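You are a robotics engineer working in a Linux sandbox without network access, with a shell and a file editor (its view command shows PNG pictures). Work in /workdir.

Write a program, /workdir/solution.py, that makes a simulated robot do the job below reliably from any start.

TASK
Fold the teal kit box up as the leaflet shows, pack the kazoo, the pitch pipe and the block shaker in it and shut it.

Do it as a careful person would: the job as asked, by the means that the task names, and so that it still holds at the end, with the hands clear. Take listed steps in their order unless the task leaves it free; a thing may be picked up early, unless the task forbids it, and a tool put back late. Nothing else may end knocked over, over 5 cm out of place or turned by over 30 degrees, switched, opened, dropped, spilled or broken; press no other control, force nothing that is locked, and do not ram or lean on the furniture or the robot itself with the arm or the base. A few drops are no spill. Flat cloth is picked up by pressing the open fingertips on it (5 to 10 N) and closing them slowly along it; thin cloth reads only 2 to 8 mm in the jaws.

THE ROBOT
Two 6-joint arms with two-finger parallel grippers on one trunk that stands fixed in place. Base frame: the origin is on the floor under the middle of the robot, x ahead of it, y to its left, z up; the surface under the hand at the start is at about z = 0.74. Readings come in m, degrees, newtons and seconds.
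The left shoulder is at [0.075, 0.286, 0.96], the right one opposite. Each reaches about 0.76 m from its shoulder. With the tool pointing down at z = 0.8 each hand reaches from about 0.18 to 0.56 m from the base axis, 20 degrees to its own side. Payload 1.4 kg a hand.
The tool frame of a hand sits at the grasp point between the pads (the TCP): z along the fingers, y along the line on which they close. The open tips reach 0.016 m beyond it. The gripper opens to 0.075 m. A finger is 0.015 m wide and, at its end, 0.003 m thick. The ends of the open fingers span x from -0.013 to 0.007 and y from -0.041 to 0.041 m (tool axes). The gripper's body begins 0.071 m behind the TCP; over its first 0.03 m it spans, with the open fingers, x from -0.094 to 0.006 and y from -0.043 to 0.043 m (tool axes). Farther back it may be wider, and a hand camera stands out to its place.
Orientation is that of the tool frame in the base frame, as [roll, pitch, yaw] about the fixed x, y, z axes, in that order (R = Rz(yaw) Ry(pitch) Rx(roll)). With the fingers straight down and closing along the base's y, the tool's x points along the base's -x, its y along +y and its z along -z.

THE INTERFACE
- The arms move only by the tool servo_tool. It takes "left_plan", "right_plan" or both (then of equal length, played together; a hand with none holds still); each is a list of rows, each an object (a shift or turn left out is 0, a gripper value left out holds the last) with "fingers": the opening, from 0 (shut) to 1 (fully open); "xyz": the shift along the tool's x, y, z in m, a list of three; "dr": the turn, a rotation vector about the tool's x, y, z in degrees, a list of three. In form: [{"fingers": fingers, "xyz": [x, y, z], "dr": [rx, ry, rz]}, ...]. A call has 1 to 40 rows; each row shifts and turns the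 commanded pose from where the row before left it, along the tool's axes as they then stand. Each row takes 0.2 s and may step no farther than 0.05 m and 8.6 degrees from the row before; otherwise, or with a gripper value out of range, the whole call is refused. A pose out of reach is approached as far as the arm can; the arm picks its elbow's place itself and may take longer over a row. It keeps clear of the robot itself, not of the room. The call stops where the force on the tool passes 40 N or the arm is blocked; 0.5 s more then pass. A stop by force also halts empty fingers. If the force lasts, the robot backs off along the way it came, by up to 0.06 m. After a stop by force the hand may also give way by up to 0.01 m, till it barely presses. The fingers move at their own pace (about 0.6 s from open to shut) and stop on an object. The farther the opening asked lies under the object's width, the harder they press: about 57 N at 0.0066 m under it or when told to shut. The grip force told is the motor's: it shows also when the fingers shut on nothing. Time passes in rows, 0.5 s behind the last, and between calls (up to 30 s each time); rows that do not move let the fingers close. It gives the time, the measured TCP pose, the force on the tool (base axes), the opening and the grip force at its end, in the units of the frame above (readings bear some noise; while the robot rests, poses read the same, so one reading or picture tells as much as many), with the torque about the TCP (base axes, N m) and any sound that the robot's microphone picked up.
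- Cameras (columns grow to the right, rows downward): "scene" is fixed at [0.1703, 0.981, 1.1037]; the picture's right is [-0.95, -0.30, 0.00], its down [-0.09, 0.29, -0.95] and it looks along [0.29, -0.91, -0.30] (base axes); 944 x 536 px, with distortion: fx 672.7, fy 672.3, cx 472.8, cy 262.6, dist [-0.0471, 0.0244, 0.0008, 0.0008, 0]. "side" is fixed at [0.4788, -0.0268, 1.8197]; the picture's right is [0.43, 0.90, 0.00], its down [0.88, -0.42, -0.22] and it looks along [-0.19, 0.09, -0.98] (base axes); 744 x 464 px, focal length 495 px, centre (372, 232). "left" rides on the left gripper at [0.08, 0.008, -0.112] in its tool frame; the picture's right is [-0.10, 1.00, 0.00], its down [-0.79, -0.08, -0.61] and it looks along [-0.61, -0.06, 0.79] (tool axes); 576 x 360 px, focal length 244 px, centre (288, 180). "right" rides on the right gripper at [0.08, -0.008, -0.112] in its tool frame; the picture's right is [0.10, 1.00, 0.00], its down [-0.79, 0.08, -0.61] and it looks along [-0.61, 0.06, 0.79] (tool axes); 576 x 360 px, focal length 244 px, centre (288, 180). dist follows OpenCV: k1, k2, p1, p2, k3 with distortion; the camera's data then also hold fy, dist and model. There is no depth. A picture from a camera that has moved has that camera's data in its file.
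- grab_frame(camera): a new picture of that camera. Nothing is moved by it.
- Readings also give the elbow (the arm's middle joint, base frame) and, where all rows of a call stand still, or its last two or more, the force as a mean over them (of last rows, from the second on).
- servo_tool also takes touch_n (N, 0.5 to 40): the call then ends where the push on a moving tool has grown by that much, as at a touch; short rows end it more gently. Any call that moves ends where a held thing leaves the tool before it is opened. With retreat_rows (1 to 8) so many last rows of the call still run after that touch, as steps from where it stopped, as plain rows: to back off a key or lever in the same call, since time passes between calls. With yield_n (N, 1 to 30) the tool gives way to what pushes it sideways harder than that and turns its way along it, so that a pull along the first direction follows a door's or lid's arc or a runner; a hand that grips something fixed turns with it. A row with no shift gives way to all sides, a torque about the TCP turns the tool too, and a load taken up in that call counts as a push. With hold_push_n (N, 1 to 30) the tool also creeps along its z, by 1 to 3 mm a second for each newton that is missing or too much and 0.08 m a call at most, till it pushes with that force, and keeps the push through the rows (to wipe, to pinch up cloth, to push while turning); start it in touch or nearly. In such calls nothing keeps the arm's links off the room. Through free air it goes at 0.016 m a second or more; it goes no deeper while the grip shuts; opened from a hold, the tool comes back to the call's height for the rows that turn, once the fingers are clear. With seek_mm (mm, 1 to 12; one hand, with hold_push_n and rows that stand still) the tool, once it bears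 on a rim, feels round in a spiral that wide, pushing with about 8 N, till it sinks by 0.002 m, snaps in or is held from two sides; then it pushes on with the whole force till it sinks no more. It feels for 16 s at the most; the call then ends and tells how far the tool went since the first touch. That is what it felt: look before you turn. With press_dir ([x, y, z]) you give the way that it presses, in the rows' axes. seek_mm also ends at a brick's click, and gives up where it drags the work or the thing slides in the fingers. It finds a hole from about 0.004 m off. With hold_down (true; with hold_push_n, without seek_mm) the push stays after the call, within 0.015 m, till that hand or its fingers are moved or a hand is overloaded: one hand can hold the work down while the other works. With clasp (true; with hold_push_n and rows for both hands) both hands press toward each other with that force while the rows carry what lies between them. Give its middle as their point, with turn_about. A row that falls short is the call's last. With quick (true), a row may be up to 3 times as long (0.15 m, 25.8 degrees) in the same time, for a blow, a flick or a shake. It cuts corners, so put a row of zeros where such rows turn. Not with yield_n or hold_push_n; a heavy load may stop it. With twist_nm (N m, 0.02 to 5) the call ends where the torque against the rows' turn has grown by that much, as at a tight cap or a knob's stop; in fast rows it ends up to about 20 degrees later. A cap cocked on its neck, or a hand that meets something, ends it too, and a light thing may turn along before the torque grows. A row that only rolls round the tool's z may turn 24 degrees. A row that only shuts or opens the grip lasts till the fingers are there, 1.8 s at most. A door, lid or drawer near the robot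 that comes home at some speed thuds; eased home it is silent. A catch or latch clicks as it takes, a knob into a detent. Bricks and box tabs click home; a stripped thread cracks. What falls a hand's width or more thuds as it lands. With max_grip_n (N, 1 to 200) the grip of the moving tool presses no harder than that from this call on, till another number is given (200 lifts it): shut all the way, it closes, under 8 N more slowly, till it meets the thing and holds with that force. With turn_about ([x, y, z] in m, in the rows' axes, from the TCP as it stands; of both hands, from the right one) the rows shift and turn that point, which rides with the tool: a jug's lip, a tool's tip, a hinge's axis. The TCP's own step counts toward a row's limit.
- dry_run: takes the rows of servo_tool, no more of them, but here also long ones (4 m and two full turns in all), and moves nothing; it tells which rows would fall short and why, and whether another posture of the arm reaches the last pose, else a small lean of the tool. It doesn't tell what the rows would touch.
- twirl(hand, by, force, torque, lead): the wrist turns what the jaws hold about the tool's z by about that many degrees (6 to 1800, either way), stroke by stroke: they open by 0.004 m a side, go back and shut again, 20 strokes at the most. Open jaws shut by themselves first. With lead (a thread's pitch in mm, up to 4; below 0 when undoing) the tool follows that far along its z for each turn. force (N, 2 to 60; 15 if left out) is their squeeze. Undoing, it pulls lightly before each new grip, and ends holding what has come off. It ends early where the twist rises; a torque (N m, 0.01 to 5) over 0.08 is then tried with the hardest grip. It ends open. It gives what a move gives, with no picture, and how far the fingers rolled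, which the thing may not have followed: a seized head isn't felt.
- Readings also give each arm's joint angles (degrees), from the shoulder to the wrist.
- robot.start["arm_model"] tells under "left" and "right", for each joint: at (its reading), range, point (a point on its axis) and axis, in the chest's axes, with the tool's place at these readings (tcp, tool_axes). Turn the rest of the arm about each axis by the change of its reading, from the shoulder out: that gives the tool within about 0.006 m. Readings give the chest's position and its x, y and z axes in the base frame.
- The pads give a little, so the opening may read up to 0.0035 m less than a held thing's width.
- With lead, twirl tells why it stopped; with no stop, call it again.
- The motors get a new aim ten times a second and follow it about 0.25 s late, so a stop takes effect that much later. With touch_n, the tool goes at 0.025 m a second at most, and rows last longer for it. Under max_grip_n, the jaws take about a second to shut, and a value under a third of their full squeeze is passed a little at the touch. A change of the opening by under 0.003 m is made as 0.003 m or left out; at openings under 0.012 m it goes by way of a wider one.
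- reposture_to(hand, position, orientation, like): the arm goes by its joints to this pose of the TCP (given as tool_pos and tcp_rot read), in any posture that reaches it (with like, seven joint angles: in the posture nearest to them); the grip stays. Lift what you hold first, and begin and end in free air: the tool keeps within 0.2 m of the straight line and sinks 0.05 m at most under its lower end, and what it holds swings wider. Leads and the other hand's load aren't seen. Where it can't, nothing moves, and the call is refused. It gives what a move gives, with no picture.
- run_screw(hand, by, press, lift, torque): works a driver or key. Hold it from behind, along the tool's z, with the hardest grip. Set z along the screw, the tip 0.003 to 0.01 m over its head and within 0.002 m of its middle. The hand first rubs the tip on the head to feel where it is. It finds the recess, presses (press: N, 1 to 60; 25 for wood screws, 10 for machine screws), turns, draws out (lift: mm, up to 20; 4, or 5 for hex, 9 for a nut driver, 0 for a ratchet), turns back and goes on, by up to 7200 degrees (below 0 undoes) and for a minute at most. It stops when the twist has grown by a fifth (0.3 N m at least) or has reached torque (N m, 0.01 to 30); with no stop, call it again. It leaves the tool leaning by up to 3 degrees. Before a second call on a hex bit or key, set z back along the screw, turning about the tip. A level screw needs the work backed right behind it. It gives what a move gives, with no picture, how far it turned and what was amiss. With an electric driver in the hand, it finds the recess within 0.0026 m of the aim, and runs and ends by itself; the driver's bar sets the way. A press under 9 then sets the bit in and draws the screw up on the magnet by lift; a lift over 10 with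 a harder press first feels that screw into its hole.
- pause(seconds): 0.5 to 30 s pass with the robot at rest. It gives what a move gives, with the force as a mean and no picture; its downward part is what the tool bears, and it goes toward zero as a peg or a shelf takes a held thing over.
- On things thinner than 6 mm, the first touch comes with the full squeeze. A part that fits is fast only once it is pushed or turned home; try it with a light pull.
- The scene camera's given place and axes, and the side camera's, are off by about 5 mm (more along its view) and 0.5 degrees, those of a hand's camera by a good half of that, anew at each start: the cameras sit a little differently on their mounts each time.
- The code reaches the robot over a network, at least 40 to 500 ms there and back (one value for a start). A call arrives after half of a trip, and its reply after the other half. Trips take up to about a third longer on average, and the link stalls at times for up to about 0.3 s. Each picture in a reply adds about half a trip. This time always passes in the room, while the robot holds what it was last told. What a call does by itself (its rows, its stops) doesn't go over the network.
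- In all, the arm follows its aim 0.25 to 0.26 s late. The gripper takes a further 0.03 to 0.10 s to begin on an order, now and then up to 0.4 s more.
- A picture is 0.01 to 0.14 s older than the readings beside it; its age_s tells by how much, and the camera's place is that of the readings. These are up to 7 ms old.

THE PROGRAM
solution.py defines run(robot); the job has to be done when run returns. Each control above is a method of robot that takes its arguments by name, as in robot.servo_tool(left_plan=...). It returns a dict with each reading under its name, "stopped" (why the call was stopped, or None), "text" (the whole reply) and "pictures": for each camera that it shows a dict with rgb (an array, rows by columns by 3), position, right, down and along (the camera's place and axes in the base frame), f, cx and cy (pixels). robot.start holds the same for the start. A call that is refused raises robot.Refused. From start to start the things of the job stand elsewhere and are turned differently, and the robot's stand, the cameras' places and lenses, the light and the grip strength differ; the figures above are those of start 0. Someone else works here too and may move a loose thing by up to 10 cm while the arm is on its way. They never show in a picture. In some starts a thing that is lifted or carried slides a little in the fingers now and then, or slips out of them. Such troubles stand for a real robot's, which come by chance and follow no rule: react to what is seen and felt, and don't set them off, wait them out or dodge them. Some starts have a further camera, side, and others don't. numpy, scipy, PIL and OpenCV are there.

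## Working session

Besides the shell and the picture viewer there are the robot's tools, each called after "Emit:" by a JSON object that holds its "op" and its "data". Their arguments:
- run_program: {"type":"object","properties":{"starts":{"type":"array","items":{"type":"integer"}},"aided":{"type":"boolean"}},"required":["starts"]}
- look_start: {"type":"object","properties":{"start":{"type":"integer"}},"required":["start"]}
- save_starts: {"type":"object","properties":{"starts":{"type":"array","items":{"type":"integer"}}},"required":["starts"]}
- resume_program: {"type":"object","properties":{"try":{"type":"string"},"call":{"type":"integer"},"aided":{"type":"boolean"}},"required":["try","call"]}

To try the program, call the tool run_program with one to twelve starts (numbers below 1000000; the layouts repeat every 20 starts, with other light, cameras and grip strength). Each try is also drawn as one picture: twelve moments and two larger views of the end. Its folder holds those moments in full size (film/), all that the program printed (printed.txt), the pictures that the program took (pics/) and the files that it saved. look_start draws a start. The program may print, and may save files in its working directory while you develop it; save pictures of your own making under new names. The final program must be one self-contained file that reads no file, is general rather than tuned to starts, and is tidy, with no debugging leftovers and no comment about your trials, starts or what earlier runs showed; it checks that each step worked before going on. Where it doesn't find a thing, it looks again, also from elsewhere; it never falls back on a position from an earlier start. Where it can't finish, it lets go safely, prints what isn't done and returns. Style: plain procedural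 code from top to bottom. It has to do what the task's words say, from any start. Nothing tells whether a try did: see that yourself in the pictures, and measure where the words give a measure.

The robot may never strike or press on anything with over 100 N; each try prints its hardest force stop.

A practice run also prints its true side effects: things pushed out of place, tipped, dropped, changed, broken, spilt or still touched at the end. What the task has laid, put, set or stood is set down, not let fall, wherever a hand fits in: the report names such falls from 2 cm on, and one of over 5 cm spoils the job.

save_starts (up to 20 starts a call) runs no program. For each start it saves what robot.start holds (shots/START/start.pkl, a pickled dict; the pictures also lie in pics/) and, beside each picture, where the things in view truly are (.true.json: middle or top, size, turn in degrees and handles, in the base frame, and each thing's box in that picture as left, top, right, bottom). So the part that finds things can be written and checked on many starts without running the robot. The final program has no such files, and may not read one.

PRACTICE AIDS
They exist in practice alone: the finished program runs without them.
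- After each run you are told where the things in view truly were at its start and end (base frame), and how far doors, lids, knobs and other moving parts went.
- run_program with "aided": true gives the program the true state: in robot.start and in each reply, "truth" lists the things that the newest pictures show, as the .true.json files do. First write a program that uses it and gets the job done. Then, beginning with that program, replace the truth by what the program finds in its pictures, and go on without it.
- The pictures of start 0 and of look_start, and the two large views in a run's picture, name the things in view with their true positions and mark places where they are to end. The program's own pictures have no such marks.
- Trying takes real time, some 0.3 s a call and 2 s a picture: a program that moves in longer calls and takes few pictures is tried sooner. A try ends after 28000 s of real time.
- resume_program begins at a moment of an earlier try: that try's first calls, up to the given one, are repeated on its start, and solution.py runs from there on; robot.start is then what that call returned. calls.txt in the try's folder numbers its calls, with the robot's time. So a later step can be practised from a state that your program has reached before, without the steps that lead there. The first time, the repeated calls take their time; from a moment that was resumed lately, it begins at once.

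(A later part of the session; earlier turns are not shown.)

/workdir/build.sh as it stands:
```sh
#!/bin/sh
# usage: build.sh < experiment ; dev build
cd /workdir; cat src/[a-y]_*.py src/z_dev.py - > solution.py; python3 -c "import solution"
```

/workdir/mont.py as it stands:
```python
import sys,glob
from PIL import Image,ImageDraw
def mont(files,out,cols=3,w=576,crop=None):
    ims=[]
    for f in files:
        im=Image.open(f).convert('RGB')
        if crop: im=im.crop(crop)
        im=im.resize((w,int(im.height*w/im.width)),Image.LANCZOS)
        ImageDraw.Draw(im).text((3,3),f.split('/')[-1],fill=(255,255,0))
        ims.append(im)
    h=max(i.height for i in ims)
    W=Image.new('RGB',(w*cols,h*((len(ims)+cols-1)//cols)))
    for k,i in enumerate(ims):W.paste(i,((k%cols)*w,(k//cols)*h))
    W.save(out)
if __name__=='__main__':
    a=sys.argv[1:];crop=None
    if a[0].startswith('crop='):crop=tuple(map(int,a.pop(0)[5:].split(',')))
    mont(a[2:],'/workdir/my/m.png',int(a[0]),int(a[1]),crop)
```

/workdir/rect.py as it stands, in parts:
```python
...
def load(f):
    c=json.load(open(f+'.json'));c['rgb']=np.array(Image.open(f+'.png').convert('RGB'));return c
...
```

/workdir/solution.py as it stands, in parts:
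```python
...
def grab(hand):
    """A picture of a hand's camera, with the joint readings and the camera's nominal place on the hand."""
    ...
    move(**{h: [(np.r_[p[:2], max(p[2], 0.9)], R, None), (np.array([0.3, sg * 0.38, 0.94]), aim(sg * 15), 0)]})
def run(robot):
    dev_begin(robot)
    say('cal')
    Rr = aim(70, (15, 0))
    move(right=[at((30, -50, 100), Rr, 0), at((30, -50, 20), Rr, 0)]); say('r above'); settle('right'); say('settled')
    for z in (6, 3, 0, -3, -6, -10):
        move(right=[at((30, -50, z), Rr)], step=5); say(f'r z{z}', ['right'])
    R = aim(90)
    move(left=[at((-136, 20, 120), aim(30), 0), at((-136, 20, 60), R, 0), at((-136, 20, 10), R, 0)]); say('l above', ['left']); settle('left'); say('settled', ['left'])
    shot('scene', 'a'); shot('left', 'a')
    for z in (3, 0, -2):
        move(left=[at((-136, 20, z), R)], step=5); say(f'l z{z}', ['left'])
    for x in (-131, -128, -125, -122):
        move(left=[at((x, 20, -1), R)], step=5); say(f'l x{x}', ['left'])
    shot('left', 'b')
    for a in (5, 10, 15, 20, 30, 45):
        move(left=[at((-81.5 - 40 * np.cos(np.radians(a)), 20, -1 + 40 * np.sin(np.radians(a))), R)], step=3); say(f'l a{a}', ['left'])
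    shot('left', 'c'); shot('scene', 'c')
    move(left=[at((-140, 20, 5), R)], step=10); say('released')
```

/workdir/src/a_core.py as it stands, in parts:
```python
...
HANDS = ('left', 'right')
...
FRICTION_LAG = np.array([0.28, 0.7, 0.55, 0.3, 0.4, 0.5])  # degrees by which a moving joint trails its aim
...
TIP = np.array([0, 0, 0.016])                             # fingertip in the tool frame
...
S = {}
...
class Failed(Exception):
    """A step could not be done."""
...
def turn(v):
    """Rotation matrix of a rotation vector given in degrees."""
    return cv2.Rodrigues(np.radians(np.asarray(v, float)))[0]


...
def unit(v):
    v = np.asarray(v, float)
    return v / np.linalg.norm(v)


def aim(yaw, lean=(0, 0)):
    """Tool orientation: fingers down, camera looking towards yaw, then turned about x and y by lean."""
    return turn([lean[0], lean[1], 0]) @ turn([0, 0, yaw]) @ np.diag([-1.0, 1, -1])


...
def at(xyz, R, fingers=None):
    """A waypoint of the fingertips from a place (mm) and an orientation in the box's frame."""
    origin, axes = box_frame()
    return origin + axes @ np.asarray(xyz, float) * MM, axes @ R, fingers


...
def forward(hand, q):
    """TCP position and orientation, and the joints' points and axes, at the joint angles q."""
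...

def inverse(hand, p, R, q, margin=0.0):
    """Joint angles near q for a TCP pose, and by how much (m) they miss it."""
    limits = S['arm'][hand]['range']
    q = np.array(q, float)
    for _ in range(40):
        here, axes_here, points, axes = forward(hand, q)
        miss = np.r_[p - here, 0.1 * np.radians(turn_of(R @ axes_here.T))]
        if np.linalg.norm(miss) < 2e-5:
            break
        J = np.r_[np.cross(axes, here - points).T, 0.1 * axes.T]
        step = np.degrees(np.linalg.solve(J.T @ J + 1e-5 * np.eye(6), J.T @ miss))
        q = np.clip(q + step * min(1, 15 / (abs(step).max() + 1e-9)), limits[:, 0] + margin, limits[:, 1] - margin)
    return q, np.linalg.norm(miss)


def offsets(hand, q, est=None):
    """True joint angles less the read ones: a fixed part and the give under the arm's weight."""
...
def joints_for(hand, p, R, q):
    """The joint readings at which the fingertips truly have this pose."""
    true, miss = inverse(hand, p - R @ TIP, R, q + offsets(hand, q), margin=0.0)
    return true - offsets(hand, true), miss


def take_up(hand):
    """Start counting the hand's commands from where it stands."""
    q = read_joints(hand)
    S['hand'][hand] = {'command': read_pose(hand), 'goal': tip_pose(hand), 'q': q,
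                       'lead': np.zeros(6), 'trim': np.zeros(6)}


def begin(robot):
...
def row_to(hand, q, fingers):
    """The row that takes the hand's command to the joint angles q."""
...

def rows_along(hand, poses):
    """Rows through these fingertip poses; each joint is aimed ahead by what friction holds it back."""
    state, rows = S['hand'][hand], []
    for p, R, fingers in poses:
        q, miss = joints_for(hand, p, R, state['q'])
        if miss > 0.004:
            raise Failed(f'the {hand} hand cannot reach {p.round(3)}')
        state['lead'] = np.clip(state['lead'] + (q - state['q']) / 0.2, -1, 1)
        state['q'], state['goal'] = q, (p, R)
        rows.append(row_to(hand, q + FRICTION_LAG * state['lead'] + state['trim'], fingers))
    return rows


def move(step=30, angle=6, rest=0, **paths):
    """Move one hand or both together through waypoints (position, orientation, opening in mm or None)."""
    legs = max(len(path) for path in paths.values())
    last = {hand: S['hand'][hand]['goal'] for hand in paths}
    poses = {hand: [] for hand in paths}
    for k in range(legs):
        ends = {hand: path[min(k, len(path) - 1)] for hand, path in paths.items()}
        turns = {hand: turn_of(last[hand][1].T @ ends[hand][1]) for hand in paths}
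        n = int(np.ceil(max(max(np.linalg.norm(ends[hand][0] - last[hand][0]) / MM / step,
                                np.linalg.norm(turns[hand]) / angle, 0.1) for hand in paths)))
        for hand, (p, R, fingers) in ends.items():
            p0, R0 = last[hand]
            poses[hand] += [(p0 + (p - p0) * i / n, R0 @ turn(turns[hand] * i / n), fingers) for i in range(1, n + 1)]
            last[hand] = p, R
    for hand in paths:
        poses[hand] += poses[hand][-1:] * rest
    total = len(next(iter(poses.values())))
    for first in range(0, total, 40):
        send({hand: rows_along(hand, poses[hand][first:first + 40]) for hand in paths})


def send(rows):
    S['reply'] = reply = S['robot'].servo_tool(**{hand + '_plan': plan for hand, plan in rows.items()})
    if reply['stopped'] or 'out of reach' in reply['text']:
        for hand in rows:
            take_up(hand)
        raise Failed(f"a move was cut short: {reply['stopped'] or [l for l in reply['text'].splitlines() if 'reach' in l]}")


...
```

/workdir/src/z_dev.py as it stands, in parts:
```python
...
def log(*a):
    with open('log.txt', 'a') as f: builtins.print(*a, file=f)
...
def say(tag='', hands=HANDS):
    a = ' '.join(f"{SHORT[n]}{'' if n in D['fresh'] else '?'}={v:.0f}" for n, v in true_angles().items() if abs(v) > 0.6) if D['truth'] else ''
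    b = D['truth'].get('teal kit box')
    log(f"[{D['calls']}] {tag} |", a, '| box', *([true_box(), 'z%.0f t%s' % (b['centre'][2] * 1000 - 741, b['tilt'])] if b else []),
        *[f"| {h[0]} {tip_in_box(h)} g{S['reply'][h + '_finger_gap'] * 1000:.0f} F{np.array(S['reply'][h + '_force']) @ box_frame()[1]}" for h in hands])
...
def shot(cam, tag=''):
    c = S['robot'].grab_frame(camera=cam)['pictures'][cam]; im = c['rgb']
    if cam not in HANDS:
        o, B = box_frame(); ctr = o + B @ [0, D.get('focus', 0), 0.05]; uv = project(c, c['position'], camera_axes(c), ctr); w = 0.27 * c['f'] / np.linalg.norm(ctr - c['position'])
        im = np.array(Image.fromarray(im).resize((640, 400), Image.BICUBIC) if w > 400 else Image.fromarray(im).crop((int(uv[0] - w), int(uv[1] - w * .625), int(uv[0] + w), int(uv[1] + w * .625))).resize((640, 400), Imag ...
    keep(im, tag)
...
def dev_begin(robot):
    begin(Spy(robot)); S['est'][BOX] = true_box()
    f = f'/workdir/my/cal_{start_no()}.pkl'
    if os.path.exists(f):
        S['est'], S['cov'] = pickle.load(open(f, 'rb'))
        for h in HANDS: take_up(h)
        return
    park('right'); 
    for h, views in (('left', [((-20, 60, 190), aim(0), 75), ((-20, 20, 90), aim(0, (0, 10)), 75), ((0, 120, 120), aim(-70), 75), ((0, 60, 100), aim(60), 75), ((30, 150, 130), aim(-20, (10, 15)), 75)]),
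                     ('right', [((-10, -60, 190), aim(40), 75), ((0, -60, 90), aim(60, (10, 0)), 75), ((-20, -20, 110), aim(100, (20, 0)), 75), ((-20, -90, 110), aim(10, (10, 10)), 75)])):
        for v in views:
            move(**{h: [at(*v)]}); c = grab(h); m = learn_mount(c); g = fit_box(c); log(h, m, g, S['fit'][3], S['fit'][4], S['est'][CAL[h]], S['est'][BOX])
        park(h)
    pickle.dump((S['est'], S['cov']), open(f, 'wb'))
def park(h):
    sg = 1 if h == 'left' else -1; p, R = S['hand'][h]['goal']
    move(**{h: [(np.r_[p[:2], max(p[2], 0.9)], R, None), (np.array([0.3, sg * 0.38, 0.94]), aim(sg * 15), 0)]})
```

Emit:
{"op": "run_program", "data": {"starts": [13], "aided": true}}

```text
start 13: the program crashed; ended at 21 s after 11 calls; force stops 0; side effects: none; picture: runs/005_start13/film.png
truly, at the start (base frame, m): teal kit box middle [0.365, 0.103, 0.741], turned -3.0 degrees; kazoo middle [0.323, -0.196, 0.753], turned 91.0 degrees; teal kit box inside top [0.365, 0.104, 0.743], turned -3.0 degrees; pitch pipe middle [0.555, -0.205, 0.749], turned 166.0 degrees; block shaker middle [0.412, -0.341, 0.755], turned -123.0 degrees; teal kit box left side middle [0.261, 0.108, 0.741], turned to 0.0 degrees (shut 90.0, open 0.0); teal kit box front wall middle [0.359, -0.007, 0.741], turned to -0.0 degrees (shut 90.0, open 0.0); teal kit box left front ear middle [0.255, -0.003, 0.741], turned to -0.0 degrees (shut 90.0, open 0.0); teal kit box wall top middle [0.357, -0.032, 0.741], turned to -0.0 degrees (shut 90.0, open 0.0); teal kit box inner wall middle [0.356, -0.058, 0.741], turned to 0.0 degrees (shut 90.0, open 0.0); teal kit box back wall middle [0.371, 0.212, 0.741], turned to -0.0 degrees (shut 90.0, open 0.0); teal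 kit box right side middle [0.469, 0.097, 0.741], turned to 0.0 degrees (shut 90.0, open 0.0); teal kit box left back ear middle [0.267, 0.217, 0.741], turned to 0.0 degrees (shut 90.0, open 0.0); teal kit box right front ear middle [0.462, -0.015, 0.741], turned to -0.0 degrees (shut 90.0, open 0.0); teal kit box right back ear middle [0.475, 0.205, 0.741], turned to 0.0 degrees (shut 90.0, open 0.0); leaflet middle [0.61, 0.089, 0.873], turned -91.0 degrees
truly, at the end (base frame, m): teal kit box middle [0.365, 0.103, 0.741], turned -3.0 degrees; kazoo middle [0.323, -0.196, 0.753], turned 91.0 degrees; teal kit box inside top [0.365, 0.104, 0.743], turned -3.0 degrees; pitch pipe middle [0.555, -0.205, 0.749], turned 166.0 degrees; block shaker middle [0.412, -0.341, 0.755], turned -123.0 degrees; teal kit box back wall middle [0.371, 0.212, 0.741], turned to -0.0 degrees (shut 90.0, open 0.0); teal kit box right back ear middle [0.475, 0.205, 0.741], turned to 0.0 degrees (shut 90.0, open 0.0); teal kit box lid middle [0.377, 0.316, 0.741], turned to 0.0 degrees (shut 90.0, open 0.0); teal kit box right lid wing middle [0.471, 0.313, 0.741], turned to 0.0 degrees (shut 90.0, open 0.0); teal kit box left back ear middle [0.267, 0.217, 0.741], turned to 0.0 degrees (shut 90.0, open 0.0); teal kit box left lid wing middle [0.283, 0.324, 0.741], turned to 0.0 degrees (shut 90.0, open 0.0); teal kit box right side middle [0.469, 0.097, 0.741], turned to 0.0 degrees (shut 90.0, open 0.0); teal kit box lid flap middle [0.382, 0.415, 0.741], turned to 0.0 degrees (shut 90.0, open 0.0); teal kit box left side middle [0.261, 0.108, 0.741], turned to 0.0 degrees (shut 90.0, open 0.0); leaflet middle [0.61, 0.089, 0.873], turned -91.0 degrees; blue patch lead middle [0.265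, -0.557, 0.743]
truly, parts that move: teal kit box left side turns from 90 (shut) to 0 (open) degrees: 0 at the start, 0 to 0 on the way, 0 at the end; teal kit box front wall turns from 90 (shut) to 0 (open) degrees: -0 at the start, -0 to -0 on the way, -0 at the end; teal kit box left front ear turns from 90 (shut) to 0 (open) degrees: -0 at the start, -0 to -0 on the way, -0 at the end; teal kit box wall top turns from 90 (shut) to 0 (open) degrees: -0 at the start, -0 to -0 on the way, -0 at the end; teal kit box inner wall turns from 90 (shut) to 0 (open) degrees: 0 at the start, 0 to 0 on the way, 0 at the end; teal kit box back wall turns from 90 (shut) to 0 (open) degrees: -0 at the start, -0 to -0 on the way, -0 at the end; teal kit box right side turns from 90 (shut) to 0 (open) degrees: 0 at the start, 0 to 0 on the way, 0 at the end; teal kit box left back ear turns from 90 (shut) to 0 (open) degrees: 0 at the start, 0 to 0 on the way, 0 at the end
Traceback (most recent call last):
  File "solution.py", line 548, in run
    dev_begin(robot)
    ~~~~~~~~~^^^^^^^
  File "solution.py", line 542, in dev_begin
    park(h)
    ~~~~^^^
  File "solution.py", line 546, in park
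    move(**{h: [(np.r_[p[:2], max(p[2], 0.9)], R, None), (np.array([0.3, sg * 0.38, 0.94]), aim(sg * 15), 0)]})
    ~~~~^^^^^^^^^^^^^^^^^^^^^^^^^^^^^^^^^^^^^^^^^^^^^^^^^^^^^^^^^^^^^^^^^^^^^^^^^^^^^^^^^^^^^^^^^^^^^^^^^^^^^^^
  File "solution.py", line 197, in move
    send({hand: rows_along(hand, poses[hand][first:first + 40]) for hand in paths})
                ~~~~~~~~~~^^^^^^^^^^^^^^^^^^^^^^^^^^^^^^^^^^^^^
  File "solution.py", line 172, in rows_along
    raise Failed(f'the {hand} hand cannot reach {p.round(3)}')
<run_path>.Failed: the left hand cannot reach [0.4 0.2 0.9]
```

```bash
cd /workdir; cat > last.sh <<'E'
#!/bin/sh
# last.sh [cols] [w]: print log of newest run, montage of its v/ pictures
d=$(ls -dt /workdir/runs/* | head -1); echo $d; cat $d/log.txt; ls $d/v/*.png >/dev/null 2>&1 && python3 /workdir/mont.py ${1:-3} ${2:-512} $d/v/*.png
E
chmod +x last.sh; ./last.sh 3 576
```

```text
/workdir/runs/005_start13
left False 208 219 [-6.2 -3.  -0.  -1.5 -2.1  1.8] [-0.  -0.4 -0.6 -1.4 -0.7  0.2  0.1  0.   0.2  0.  -0.  -0. ] [372.8 100.4  -4.6]
left True 133 136 [ 2.7  3.6  0.1  0.2 -0.1  0.2] [-0.2 -0.5 -0.7 -1.1 -0.5  0.1  1.6 -1.9  1.4  0.2  0.  -0.1] [369.2  97.8  -4.5]
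left True 171 188 [-0.9 -3.5  0.6  0.2  0.   0.1] [-0.1 -0.5 -0.7 -1.1 -0.3 -0.4  1.4 -1.5  1.6  0.2  0.  -0.1] [369.6 100.5  -5.1]
left True 167 186 [ 0.7 -0.1  0.9 -0.1  0.1  0.1] [-0.1 -0.5 -0.7 -1.1 -0.4 -0.2  1.4 -1.6  1.2  0.2  0.1 -0.1] [369.5 100.1  -5. ]
left True 167 181 [ 3.1 -3.7 -0.1  0.1 -0.5  0.3] [-0.1 -0.9 -0.1 -1.3 -0.5  1.4  1.5 -1.5  1.3  0.2  0.  -0.1] [369.  100.1  -3.4]
```

```bash
cd /workdir; python3 - <<'E'
s=open('src/a_core.py').read()
s=s.replace('''def rows_along(hand, poses):
    """Rows through these fingertip poses; each joint is aimed ahead by what friction holds it back."""
    state, rows = S['hand'][hand], []
    for p, R, fingers in poses:
        q, miss = joints_for(hand, p, R, state['q'])
        if miss > 0.004:
            raise Failed(f'the {hand} hand cannot reach {p.round(3)}')
        state['lead'] = np.clip(state['lead'] + (q - state['q']) / 0.2, -1, 1)
        state['q'], state['goal'] = q, (p, R)
        rows.append(row_to(hand, q + FRICTION_LAG * state['lead'] + state['trim'], fingers))
    return rows
''','''def step_to(hand, q, fingers):
    """The row to the joint angles q, with each joint aimed ahead by what friction holds it back."""
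    state = S['hand'][hand]
    state['lead'] = np.clip(state['lead'] + (q - state['q']) / 0.2, -1, 1)
    p, R = forward(hand, q + offsets(hand, q))[:2]
    state['q'], state['goal'] = q, (p + R @ TIP, R)
    return row_to(hand, q + FRICTION_LAG * state['lead'] + state['trim'], fingers)


def solve(hand, poses):
    """Joint angles and openings along these fingertip poses."""
    q, path = S['hand'][hand]['q'], []
    for p, R, fingers in poses:
        q, miss = joints_for(hand, p, R, q)
        if miss > 0.004:
            raise Failed(f'the {hand} hand cannot reach {p.round(3).tolist()}')
        path.append((q, fingers))
    return path


def play(paths):
    """Send joint paths of equal length, 40 rows to a call."""
    for first in range(0, len(next(iter(paths.values()))), 40):
        send({hand: [step_to(hand, *row) for row in path[first:first + 40]] for hand, path in paths.items()})


def travel(hand, *waypoints):
    """Go through free air by the joints."""
    q0, path = S['hand'][hand]['q'], []
    for q, fingers in solve(hand, waypoints):
        n = int(np.ceil(max(np.linalg.norm((q - q0) * [1.2, 1.2, 1, 0, 0, 0]) / 3.5, abs(q - q0).sum() / 8, abs(q - q0).max() / 5.5, 0.1)))
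        path += [(q0 + (q - q0) * i / n, fingers) for i in range(1, n + 1)]
        q0 = q
    play({hand: path})
''')
s=s.replace('''    for hand in paths:
        poses[hand] += poses[hand][-1:] * rest
    total = len(next(iter(poses.values())))
    for first in range(0, total, 40):
        send({hand: rows_along(hand, poses[hand][first:first + 40]) for hand in paths})
''','''    play({hand: solve(hand, poses[hand] + poses[hand][-1:] * rest) for hand in paths})
''')
s=s.replace("true, miss = inverse(hand, p - R @ TIP, R, q + offsets(hand, q), margin=0.0)\n    return true - offsets(hand, true), miss","""shift = offsets(hand, q)
    true, miss = inverse(hand, p - R @ TIP, R, q + shift, S['arm'][hand]['range'] + shift[:, None] + [1.5, -1.5])
    return true - offsets(hand, true), miss""")
s=s.replace("def inverse(hand, p, R, q, margin=0.0):","def inverse(hand, p, R, q, limits=None):").replace("    limits = S['arm'][hand]['range']\n    q = np.array(q, float)","    limits = S['arm'][hand]['range'] + [-2, 2] if limits is None else limits\n    q = np.array(q, float)").replace("limits[:, 0] + margin, limits[:, 1] - margin","limits[:, 0], limits[:, 1]")
open('src/a_core.py','w').write(s)
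s=open('src/z_dev.py').read()
s=s.replace("move(**{h: [at(*v)]}); c = grab(h)","travel(h, at(*v)); c = grab(h)")
s=s.replace("move(**{h: [(np.r_[p[:2], max(p[2], 0.9)], R, None), (np.array([0.3, sg * 0.38, 0.94]), aim(sg * 15), 0)]})","travel(h, *([(np.r_[p[:2], 0.83], R, None)] if p[2] < 0.82 else []), (np.array([0.3, sg * 0.38, 0.94]), aim(sg * 15), 0))")
open('src/z_dev.py','w').write(s)
s=open('solution.py').read(); e=s[s.index('def run(robot)'):]
e=e.replace("move(right=[at((30, -50, 100), Rr, 0), at((30, -50, 20), Rr, 0)])","travel('right', at((30, -50, 100), Rr, 0), at((30, -50, 20), Rr, 0))").replace("move(left=[at((-136, 20, 120), aim(30), 0), at((-136, 20, 60), R, 0), at((-136, 20, 10), R, 0)])","travel('left', at((-136, 20, 60), R, 0), at((-136, 20, 10), R, 0))")
open('exp.py','w').write(e)
E
./build.sh < exp.py
```

```text
(no output)
```

Emit:
{"op": "run_program", "data": {"starts": [13], "aided": true}}

```text
start 13: the program crashed; ended at 31 s after 12 calls; force stops 0; side effects: none; picture: runs/006_start13/film.png
truly, at the start (base frame, m): teal kit box middle [0.365, 0.103, 0.741], turned -3.0 degrees; kazoo middle [0.323, -0.196, 0.753], turned 91.0 degrees; teal kit box inside top [0.365, 0.104, 0.743], turned -3.0 degrees; pitch pipe middle [0.555, -0.205, 0.749], turned 166.0 degrees; block shaker middle [0.412, -0.341, 0.755], turned -123.0 degrees; teal kit box left side middle [0.261, 0.108, 0.741], turned to 0.0 degrees (shut 90.0, open 0.0); teal kit box front wall middle [0.359, -0.007, 0.741], turned to -0.0 degrees (shut 90.0, open 0.0); teal kit box left front ear middle [0.255, -0.003, 0.741], turned to -0.0 degrees (shut 90.0, open 0.0); teal kit box wall top middle [0.357, -0.032, 0.741], turned to -0.0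 degrees (shut 90.0, open 0.0); teal kit box inner wall middle [0.356, -0.058, 0.741], turned to 0.0 degrees (shut 90.0, open 0.0); teal kit box back wall middle [0.371, 0.212, 0.741], turned to -0.0 degrees (shut 90.0, open 0.0); teal kit box right side middle [0.469, 0.097, 0.741], turned to 0.0 degrees (shut 90.0, open 0.0); teal kit box left back ear middle [0.267, 0.217, 0.741], turned to 0.0 degrees (shut 90.0, open 0.0); teal kit box right front ear middle [0.462, -0.015, 0.741], turned to -0.0 degrees (shut 90.0, open 0.0); teal kit box right back ear middle [0.475, 0.205, 0.741], turned to 0.0 degrees (shut 90.0, open 0.0); leaflet middle [0.61, 0.089, 0.873], turned -91.0 degrees
truly, at the end (base frame, m): teal kit box middle [0.365, 0.103, 0.741], turned -3.0 degrees; kazoo middle [0.323, -0.196, 0.753], turned 91.0 degrees; teal kit box inside top [0.365, 0.104, 0.743], turned -3.0 degrees; pitch pipe middle [0.555, -0.205, 0.749], turned 166.0 degrees; block shaker middle [0.412, -0.341, 0.755], turned -123.0 degrees; teal kit box left lid wing middle [0.283, 0.324, 0.741], turned to 0.0 degrees (shut 90.0, open 0.0); teal kit box lid flap middle [0.382, 0.415, 0.741], turned to 0.0 degrees (shut 90.0, open 0.0); teal kit box lid middle [0.377, 0.316, 0.741], turned to 0.0 degrees (shut 90.0, open 0.0); teal kit box left back ear middle [0.267, 0.217, 0.741], turned to 0.0 degrees (shut 90.0, open 0.0); blue patch lead middle [0.265, -0.557, 0.743]; yellow patch lead middle [0.345, -0.557, 0.743]; teal kit box back wall middle [0.371, 0.212, 0.741], turned to -0.0 degrees (shut 90.0, open 0.0); teal kit box right lid wing middle [0.471, 0.313, 0.741], turned to 0.0 degrees (shut 90.0, open 0.0); red patch lead middle [0.425, -0.557, 0.743]; teal kit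 box right back ear middle [0.475, 0.205, 0.741], turned to 0.0 degrees (shut 90.0, open 0.0); yellow patch lead middle [0.505, -0.557, 0.743]
truly, parts that move: teal kit box left side turns from 90 (shut) to 0 (open) degrees: 0 at the start, 0 to 0 on the way, 0 at the end; teal kit box front wall turns from 90 (shut) to 0 (open) degrees: -0 at the start, -0 to -0 on the way, -0 at the end; teal kit box left front ear turns from 90 (shut) to 0 (open) degrees: -0 at the start, -0 to -0 on the way, -0 at the end; teal kit box wall top turns from 90 (shut) to 0 (open) degrees: -0 at the start, -0 to -0 on the way, -0 at the end; teal kit box inner wall turns from 90 (shut) to 0 (open) degrees: 0 at the start, 0 to 0 on the way, 0 at the end; teal kit box back wall turns from 90 (shut) to 0 (open) degrees: -0 at the start, -0 to -0 on the way, -0 at the end; teal kit box right side turns from 90 (shut) to 0 (open) degrees: 0 at the start, 0 to 0 on the way, 0 at the end; teal kit box left back ear turns from 90 (shut) to 0 (open) degrees: 0 at the start, 0 to 0 on the way, 0 at the end
Traceback (most recent call last):
  File "solution.py", line 568, in run
    dev_begin(robot)
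    ~~~~~~~~~^^^^^^^
  File "solution.py", line 561, in dev_begin
    travel(h, at(*v)); c = grab(h); m = learn_mount(c); g = fit_box(c); log(h, m, g, S['fit'][3], S['fit'][4], S['est'][CAL[h]], S['est'][BOX])
    ~~~~~~^^^^^^^^^^^
  File "solution.py", line 196, in travel
    for q, fingers in solve(hand, waypoints):
                      ~~~~~^^^^^^^^^^^^^^^^^
  File "solution.py", line 182, in solve
    raise Failed(f'the {hand} hand cannot reach {p.round(3).tolist()}')
<run_path>.Failed: the right hand cannot reach [0.355, 0.041, 0.93]
```

```bash
cd /workdir; ./last.sh 3 576
```

```text
/workdir/runs/006_start13
left False 205 214 [-5.8 -2.8  0.  -1.5 -2.   1.8] [-0.  -0.4 -0.6 -1.4 -0.7  0.2  0.1  0.   0.2  0.  -0.  -0. ] [372.2 100.3  -4.6]
left True 134 139 [ 2.1  3.5  0.   0.3 -0.1  0.2] [-0.2 -0.5 -0.7 -1.1 -0.6  0.5  1.3 -2.   1.5  0.2  0.  -0.1] [369.5  97.   -4.1]
left True 174 192 [-0.9 -4.1  0.4  0.1  0.1  0.2] [-0.1 -0.5 -0.7 -1.  -0.3 -0.   1.6 -1.7  1.7  0.2 -0.1 -0.1] [369.2 100.2  -4.8]
left True 168 190 [ 0.3 -1.1  1.  -0.1  0.1 -0.1] [-0.1 -0.6 -0.6 -1.  -0.4 -0.1  1.8 -1.9  1.4  0.2 -0.  -0.2] [368.8 100.5  -4.8]
left True 176 185 [ 3.  -4.4 -0.2  0.1 -0.4  0.1] [-0.1 -0.9 -0.1 -1.2 -0.5  1.5  1.9 -1.8  1.4  0.2 -0.1 -0.2] [368.3 100.7  -3.2]
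```

```bash
cd /workdir; cat > off.py <<'E'
# offline helper: loads the dev build without a robot
import pickle,numpy as np
exec(''.join(open(f).read() for f in sorted(__import__('glob').glob('/workdir/src/*.py'))))
class Fake:
    def __init__(s,n): s.start=pickle.load(open(f'/workdir/shots/{n}/start.pkl','rb'))
E
cat > reach.py <<'E'
from off import *
begin(Fake(13))
for rel in (0,90,-90):
  print('tool yaw rel. radial',rel,' (min..max outward tilt)')
  for z in (0,50,100,150,200):
    out=[]
    for r in (0.2,0.25,0.3,0.35,0.4,0.45,0.5,0.55,0.6,0.65,0.7):
        ok=[];q=S['hand']['left']['q']
        for t in range(-40,81,5):
            q2,m=joints_for('left',np.array([0.06+r,0.3,0.74+z/1000]),aim(rel,(0,-t)),np.array([0,50,80,50,90,rel]))
            if m<0.001:ok.append(t)
        out.append(f'{r}:{ok[0]}..{ok[-1]}' if ok else f'{r}:-')
    print(' z',z,' '.join(out))
E
python3 reach.py
```

```text
tool yaw rel. radial 0  (min..max outward tilt)
 z 0 0.2:-40..30 0.25:-40..40 0.3:-35..55 0.35:-25..60 0.4:-15..65 0.45:-5..70 0.5:5..75 0.55:15..80 0.6:25..80 0.65:40..80 0.7:50..80
 z 50 0.2:-40..35 0.25:-40..45 0.3:-35..55 0.35:-25..65 0.4:-15..70 0.45:-5..75 0.5:5..80 0.55:15..80 0.6:25..80 0.65:40..80 0.7:50..80
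 z 100 0.2:-40..45 0.25:-35..50 0.3:-25..60 0.35:-20..70 0.4:-10..75 0.45:0..80 0.5:10..80 0.55:20..80 0.6:30..80 0.65:40..80 0.7:50..80
 z 150 0.2:-35..60 0.25:-25..60 0.3:-20..65 0.35:-15..75 0.4:-5..80 0.45:5..80 0.5:10..80 0.55:20..80 0.6:35..80 0.65:45..80 0.7:55..80
 z 200 0.2:-20..65 0.25:-15..70 0.3:-10..75 0.35:-5..80 0.4:0..80 0.45:10..80 0.5:15..80 0.55:25..80 0.6:35..80 0.65:45..80 0.7:60..80
tool yaw rel. radial 90  (min..max outward tilt)
 z 0 0.2:-40..20 0.25:-40..35 0.3:-40..45 0.35:-30..55 0.4:-25..60 0.45:-15..65 0.5:-5..70 0.55:5..75 0.6:15..80 0.65:30..80 0.7:40..80
 z 50 0.2:-40..25 0.25:-40..35 0.3:-35..50 0.35:-30..60 0.4:-20..65 0.45:-10..70 0.5:-5..75 0.55:5..80 0.6:20..80 0.65:30..80 0.7:40..80
 z 100 0.2:-40..35 0.25:-35..40 0.3:-30..50 0.35:-25..65 0.4:-15..70 0.45:-10..75 0.5:0..80 0.55:10..80 0.6:20..80 0.65:30..80 0.7:45..80
 z 150 0.2:-35..50 0.25:-25..50 0.3:-20..55 0.35:-15..70 0.4:-10..75 0.45:-5..80 0.5:5..80 0.55:15..80 0.6:25..80 0.65:35..80 0.7:45..80
 z 200 0.2:-20..65 0.25:-15..65 0.3:-10..65 0.35:-10..75 0.4:-5..80 0.45:5..80 0.5:10..80 0.55:15..80 0.6:30..80 0.65:40..80 0.7:50..80
tool yaw rel. radial -90  (min..max outward tilt)
 z 0 0.2:-40..20 0.25:-40..35 0.3:-40..45 0.35:-30..55 0.4:-25..60 0.45:-15..65 0.5:-5..70 0.55:5..75 0.6:15..80 0.65:30..80 0.7:40..80
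 z 50 0.2:-40..25 0.25:-40..35 0.3:-35..50 0.35:-30..60 0.4:-20..65 0.45:-10..70 0.5:-5..75 0.55:5..80 0.6:20..80 0.65:30..80 0.7:40..80
 z 100 0.2:-40..35 0.25:-35..40 0.3:-30..50 0.35:-25..65 0.4:-15..70 0.45:-10..75 0.5:0..80 0.55:10..80 0.6:20..80 0.65:30..80 0.7:45..80
 z 150 0.2:-35..50 0.25:-25..50 0.3:-20..55 0.35:-15..70 0.4:-10..75 0.45:-5..80 0.5:5..80 0.55:15..80 0.6:25..80 0.65:35..80 0.7:45..80
 z 200 0.2:-20..65 0.25:-15..65 0.3:-10..65 0.35:-10..75 0.4:-5..80 0.45:5..80 0.5:10..80 0.55:15..80 0.6:30..80 0.65:40..80 0.7:50..80
```

```bash
cd /workdir; python3 - <<'E'
s=open('src/z_dev.py').read()
s=s.replace("travel(h, at(*v)); c = grab(h)","travel(h, reachable(h, *v)); c = grab(h)")
s+='''def reachable(h, xyz, R, f=None):
    p, R, f = at(xyz, R, f); out = unit(np.r_[(p - S['arm'][h]['point'][0])[:2], 0])
    for t in range(0, 70, 3):
        Q = turn(np.cross(out, [0, 0, 1]) * t) @ R
        if joints_for(h, p, turn(np.cross(out, [0, 0, 1]) * -4) @ Q, S['hand'][h]['q'])[1] < 0.0005: return p, Q, f
    raise Failed('no reach')
'''
open('src/z_dev.py','w').write(s)
E
./build.sh < exp.py
```

```text
(no output)
```

Emit:
{"op": "run_program", "data": {"starts": [13], "aided": true}}

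```text
start 13: the program crashed; ended at 70 s after 29 calls; force stops 0; side effects: wb box is still touched; picture: runs/007_start13/film.png
truly, at the start (base frame, m): teal kit box middle [0.365, 0.103, 0.741], turned -3.0 degrees; kazoo middle [0.323, -0.196, 0.753], turned 91.0 degrees; teal kit box inside top [0.365, 0.104, 0.743], turned -3.0 degrees; pitch pipe middle [0.555, -0.205, 0.749], turned 166.0 degrees; block shaker middle [0.412, -0.341, 0.755], turned -123.0 degrees; teal kit box left side middle [0.261, 0.108, 0.741], turned to 0.0 degrees (shut 90.0, open 0.0); teal kit box front wall middle [0.359, -0.007, 0.741], turned to -0.0 degrees (shut 90.0, open 0.0); teal kit box left front ear middle [0.255, -0.003, 0.741], turned to -0.0 degrees (shut 90.0, open 0.0); teal kit box wall top middle [0.357, -0.032, 0.741], turned to -0.0 degrees (shut 90.0, open 0.0); teal kit box inner wall middle [0.356, -0.058, 0.741], turned to 0.0 degrees (shut 90.0, open 0.0); teal kit box back wall middle [0.371, 0.212, 0.741], turned to -0.0 degrees (shut 90.0, open 0.0); teal kit box right side middle [0.469, 0.097, 0.741], turned to 0.0 degrees (shut 90.0, open 0.0); teal kit box left back ear middle [0.267, 0.217, 0.741], turned to 0.0 degrees (shut 90.0, open 0.0); teal kit box right front ear middle [0.462, -0.015, 0.741], turned to -0.0 degrees (shut 90.0, open 0.0); teal kit box right back ear middle [0.475, 0.205, 0.741], turned to 0.0 degrees (shut 90.0, open 0.0); leaflet middle [0.61, 0.089, 0.873], turned -91.0 degrees
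truly, at the end (base frame, m): teal kit box middle [0.365, 0.103, 0.741], turned -3.0 degrees; kazoo middle [0.323, -0.196, 0.753], turned 91.0 degrees; teal kit box inside top [0.365, 0.104, 0.743], turned -3.0 degrees; pitch pipe middle [0.555, -0.205, 0.749], turned 166.0 degrees; block shaker middle [0.412, -0.341, 0.755], turned -123.0 degrees; teal kit box front wall middle [0.359, -0.007, 0.741], turned to 0.0 degrees (shut 90.0, open 0.0); teal kit box wall top middle [0.357, -0.032, 0.741], turned to 0.0 degrees (shut 90.0, open 0.0); teal kit box right side middle [0.469, 0.097, 0.741], turned to 0.0 degrees (shut 90.0, open 0.0); teal kit box right front ear middle [0.462, -0.015, 0.741], turned to 0.0 degrees (shut 90.0, open 0.0); teal kit box inner wall middle [0.356, -0.058, 0.741], turned to 0.0 degrees (shut 90.0, open 0.0); teal kit box left side middle [0.261, 0.108, 0.741], turned to -0.0 degrees (shut 90.0, open 0.0); teal kit box left front ear middle [0.255, -0.003, 0.741], turned to 0.0 degrees (shut 90.0, open 0.0); teal kit box back wall middle [0.371, 0.212, 0.741], turned to -0.0 degrees (shut 90.0, open 0.0); teal kit box right back ear middle [0.475, 0.205, 0.741], turned to 0.0 degrees (shut 90.0, open 0.0); teal kit box left back ear middle [0.267, 0.217, 0.741], turned to -0.0 degrees (shut 90.0, open 0.0); teal kit box left lid wing middle [0.283, 0.324, 0.741], turned to 0.0 degrees (shut 90.0, open 0.0)
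truly, parts that move: teal kit box left side turns from 90 (shut) to 0 (open) degrees: 0 at the start, 0 to 0 on the way, -0 at the end; teal kit box front wall turns from 90 (shut) to 0 (open) degrees: -0 at the start, -0 to -0 on the way, 0 at the end; teal kit box left front ear turns from 90 (shut) to 0 (open) degrees: -0 at the start, -0 to -0 on the way, 0 at the end; teal kit box wall top turns from 90 (shut) to 0 (open) degrees: -0 at the start, -0 to -0 on the way, 0 at the end; teal kit box inner wall turns from 90 (shut) to 0 (open) degrees: 0 at the start, 0 to 0 on the way, 0 at the end; teal kit box back wall turns from 90 (shut) to 0 (open) degrees: -0 at the start, -0 to -0 on the way, -0 at the end; teal kit box right side turns from 90 (shut) to 0 (open) degrees: 0 at the start, 0 to 0 on the way, 0 at the end; teal kit box left back ear turns from 90 (shut) to 0 (open) degrees: 0 at the start, 0 to 0 on the way, -0 at the end
Traceback (most recent call last):
  File "solution.py", line 581, in run
    travel('left', at((-136, 20, 60), R, 0), at((-136, 20, 10), R, 0)); say('l above', ['left']); settle('left'); say('settled', ['left'])
    ~~~~~~^^^^^^^^^^^^^^^^^^^^^^^^^^^^^^^^^^^^^^^^^^^^^^^^^^^^^^^^^^^^
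  File "solution.py", line 196, in travel
    for q, fingers in solve(hand, waypoints):
                      ~~~~~^^^^^^^^^^^^^^^^^
  File "solution.py", line 182, in solve
    raise Failed(f'the {hand} hand cannot reach {p.round(3).tolist()}')
<run_path>.Failed: the left hand cannot reach [0.231, 0.126, 0.8]
```

```bash
cd /workdir; ./last.sh 3 576 | tail -n +6
```

```text
left False 148 157 [ 3.  -3.9 -0.3 -0.1 -0.4  0.1] [-0.1 -0.9 -0.1 -1.2 -0.5  1.7  1.9 -1.7  1.5  0.2 -0.1 -0.1] [368.4 100.5  -3.1]
right False 214 229 [ 3.4 -8.2  7.5 -1.7 -1.9  1.1] [-0.2 -0.8 -0.3  1.2  2.3 -1.6 -0.1 -0.3 -0.7  0.   0.  -0. ] [368.2 100.7  -3.1]
right True 206 212 [ 1.  -1.4  0.6 -0.1  0.1  0.1] [-0.3 -0.7 -0.2  1.   2.3 -1.1  4.9 -1.5 -2.9  0.1  0.1 -0. ] [365.9  97.7  -3.8]
right False 196 211 [ 1.2 -2.4 -1.4 -0.2  0.1 -0.1] [-0.4 -1.1  0.6  0.6  2.3 -1.   5.  -1.6 -3.   0.   0.1 -0. ] [365.   96.8  -4. ]
right True 225 243 [ 0.2  1.6  0.6  0.1 -0.2  0. ] [-0.4 -1.   0.4  0.7  2.4 -0.9  5.4 -1.6 -3.2  0.   0.  -0.1] [364.8  96.3  -4. ]
[21] cal |  | box [365. 103.  -3.] z0 t0 | l [-84.1 274.5 199.5] g0 F[3.2 0.5 0.6] | r [ -32.2 -479.7  199.8] g0 F[ 4.4 -1.1  1.1]
[22] r above |  | box [365. 103.  -3.] z0 t0 | l [-84.1 274.6 199.5] g0 F[3.3 0.7 1. ] | r [ 28.7 -49.3  20.4] g0 F[-1.3 -0.6  1.8]
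[23] settled |  | box [365. 103.  -3.] z0 t0 | l [-84.1 274.6 199.5] g0 F[2.3 1.2 0.8] | r [ 30.1 -50.7  19.6] g0 F[1.9 1.6 0.2]
[24] r z6 |  | box [365. 103.  -3.] z0 t0 | r [ 30.1 -50.8   6.7] g0 F[-0.5  0.7  0.8]
[25] r z3 |  | box [365. 103.  -3.] z0 t0 | r [ 30.3 -50.9   5.4] g0 F[0.5 0.4 2.3]
[26] r z0 |  | box [365. 103.  -3.] z0 t0 | r [ 30.1 -50.6   5.2] g0 F[-2.  -1.6  3.1]
[27] r z-3 |  | box [365. 103.  -3.] z0 t0 | r [ 30.1 -50.5   5.1] g0 F[0.6 0.  3.8]
[28] r z-6 |  | box [365. 103.  -3.] z0 t0 | r [ 29.9 -50.6   4.6] g0 F[-0.1  0.3  5.5]
[29] r z-10 |  | box [365. 103.  -3.] z0 t0 | r [ 29.8 -50.6   4.2] g0 F[-0.3 -1.3  6.9]
```

```bash
cd /workdir; sed -i 's/R = aim(90)/R = aim(-90)/; s/(30, -50,/(55, -50,/g; s/for z in (6, 3, 0, -3, -6, -10)/for z in (-15,)/' exp.py; ./build.sh < exp.py
```

```text
(no output)
```

Emit:
{"op": "run_program", "data": {"starts": [13], "aided": true}}

```text
start 13: the program crashed; ended at 5 s after 1 calls; force stops 0; side effects: none; picture: runs/008_start13/film.png
truly, at the start (base frame, m): teal kit box middle [0.365, 0.103, 0.741], turned -3.0 degrees; kazoo middle [0.323, -0.196, 0.753], turned 91.0 degrees; teal kit box inside top [0.365, 0.104, 0.743], turned -3.0 degrees; pitch pipe middle [0.555, -0.205, 0.749], turned 166.0 degrees; block shaker middle [0.412, -0.341, 0.755], turned -123.0 degrees; teal kit box left side middle [0.261, 0.108, 0.741], turned to 0.0 degrees (shut 90.0, open 0.0); teal kit box front wall middle [0.359, -0.007, 0.741], turned to -0.0 degrees (shut 90.0, open 0.0); teal kit box left front ear middle [0.255, -0.003, 0.741], turned to -0.0 degrees (shut 90.0, open 0.0); teal kit box wall top middle [0.357, -0.032, 0.741], turned to -0.0 degrees (shut 90.0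, open 0.0); teal kit box inner wall middle [0.356, -0.058, 0.741], turned to 0.0 degrees (shut 90.0, open 0.0); teal kit box back wall middle [0.371, 0.212, 0.741], turned to -0.0 degrees (shut 90.0, open 0.0); teal kit box right side middle [0.469, 0.097, 0.741], turned to 0.0 degrees (shut 90.0, open 0.0); teal kit box left back ear middle [0.267, 0.217, 0.741], turned to 0.0 degrees (shut 90.0, open 0.0); teal kit box right front ear middle [0.462, -0.015, 0.741], turned to -0.0 degrees (shut 90.0, open 0.0); teal kit box right back ear middle [0.475, 0.205, 0.741], turned to 0.0 degrees (shut 90.0, open 0.0); leaflet middle [0.61, 0.089, 0.873], turned -91.0 degrees
truly, at the end (base frame, m): teal kit box middle [0.365, 0.103, 0.741], turned -3.0 degrees; kazoo middle [0.323, -0.196, 0.753], turned 91.0 degrees; teal kit box inside top [0.365, 0.104, 0.743], turned -3.0 degrees; pitch pipe middle [0.555, -0.205, 0.749], turned 166.0 degrees; block shaker middle [0.412, -0.341, 0.755], turned -123.0 degrees; teal kit box right front ear middle [0.462, -0.015, 0.741], turned to -0.0 degrees (shut 90.0, open 0.0); teal kit box wall top middle [0.357, -0.032, 0.741], turned to -0.0 degrees (shut 90.0, open 0.0); teal kit box inner wall middle [0.356, -0.058, 0.741], turned to 0.0 degrees (shut 90.0, open 0.0); teal kit box front wall middle [0.359, -0.007, 0.741], turned to -0.0 degrees (shut 90.0, open 0.0); teal kit box right side middle [0.469, 0.097, 0.741], turned to 0.0 degrees (shut 90.0, open 0.0); teal kit box left side middle [0.261, 0.108, 0.741], turned to 0.0 degrees (shut 90.0, open 0.0); teal kit box left front ear middle [0.255, -0.003, 0.741], turned to -0.0 degrees (shut 90.0, open 0.0); leaflet middle [0.61, 0.089, 0.873], turned -91.0 degrees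; teal kit box back wall middle [0.371, 0.212, 0.741], turned to -0.0 degrees (shut 90.0, open 0.0); teal kit box left back ear middle [0.267, 0.217, 0.741], turned to 0.0 degrees (shut 90.0, open 0.0); teal kit box right back ear middle [0.475, 0.205, 0.741], turned to 0.0 degrees (shut 90.0, open 0.0)
truly, parts that move: teal kit box left side turns from 90 (shut) to 0 (open) degrees: 0 at the start, 0 to 0 on the way, 0 at the end; teal kit box front wall turns from 90 (shut) to 0 (open) degrees: -0 at the start, -0 to -0 on the way, -0 at the end; teal kit box left front ear turns from 90 (shut) to 0 (open) degrees: -0 at the start, -0 to -0 on the way, -0 at the end; teal kit box wall top turns from 90 (shut) to 0 (open) degrees: -0 at the start, -0 to -0 on the way, -0 at the end; teal kit box inner wall turns from 90 (shut) to 0 (open) degrees: 0 at the start, 0 to 0 on the way, 0 at the end; teal kit box back wall turns from 90 (shut) to 0 (open) degrees: -0 at the start, -0 to -0 on the way, -0 at the end; teal kit box right side turns from 90 (shut) to 0 (open) degrees: 0 at the start, 0 to 0 on the way, 0 at the end; teal kit box left back ear turns from 90 (shut) to 0 (open) degrees: 0 at the start, 0 to 0 on the way, 0 at the end
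Traceback (most recent call last):
  File "solution.py", line 577, in run
    travel('right', at((55, -50, 100), Rr, 0), at((55, -50, 20), Rr, 0)); say('r above'); settle('right'); say('settled')
    ~~~~~~^^^^^^^^^^^^^^^^^^^^^^^^^^^^^^^^^^^^^^^^^^^^^^^^^^^^^^^^^^^^^^
  File "solution.py", line 200, in travel
    play({hand: path})
    ~~~~^^^^^^^^^^^^^^
  File "solution.py", line 190, in play
    send({hand: [step_to(hand, *row) for row in path[first:first + 40]] for hand, path in paths.items()})
    ~~~~^^^^^^^^^^^^^^^^^^^^^^^^^^^^^^^^^^^^^^^^^^^^^^^^^^^^^^^^^^^^^^^^^^^^^^^^^^^^^^^^^^^^^^^^^^^^^^^^^
  File "solution.py", line 225, in send
    raise Failed(f"a move was cut short: {reply['stopped'] or [l for l in reply['text'].splitlines() if 'reach' in l]}")
<run_path>.Failed: a move was cut short: ['right hand out of reach, approached as far as the arm can: row 18 (row 18: the arm would meet the other arm; short by 0.014 m and 3.0 degrees)']
```

```bash
cd /workdir; ./last.sh 3 576
```

```text
/workdir/runs/008_start13
[0] cal |  | box [365. 103.  -3.] z0 t0 | l [-40.5 -30.7 197.3] g75 F[ 0.4 -0.6 -1.1] | r [ -25.4 -338.1  195.2] g75 F[ 0.  -0.1 -0.7]
```

View /workdir/my/m.png

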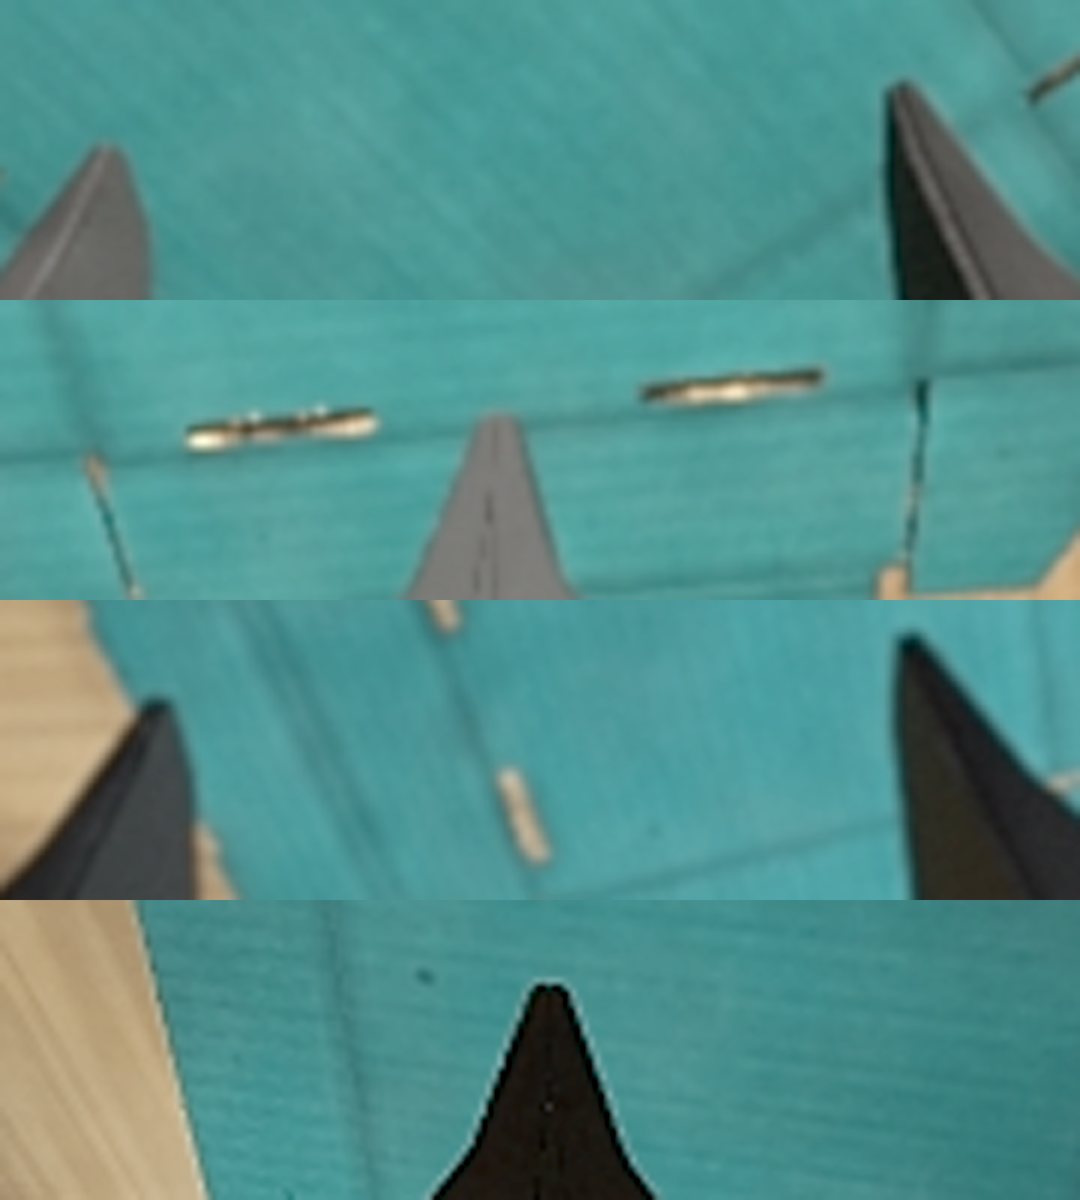

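```bash
cd /workdir; python3 - <<'E'
s=open('src/z_dev.py').read()
s=s.replace("        for h in HANDS: take_up(h)\n        return","        for h in HANDS: take_up(h)\n        park('right'); park('left')\n        return")
s+='''def run(robot):
    import traceback
    try: exp(robot)
    except Exception as e:
        log('ERR', repr(e), [f'{f.name}:{f.line[:70]}' for f in traceback.extract_tb(e.__traceback__)[1:-1]][:4])
        try: say('end'); shot('scene', 'err')
        except Exception: pass
'''
open('src/z_dev.py','w').write(s)
E
sed -i 's/def run(robot)/def exp(robot)/' exp.py; ./build.sh < exp.py; sed -i 's/^d=/rm -f \/workdir\/my\/m.png; d=/' last.sh
```

```text
(no output)
```

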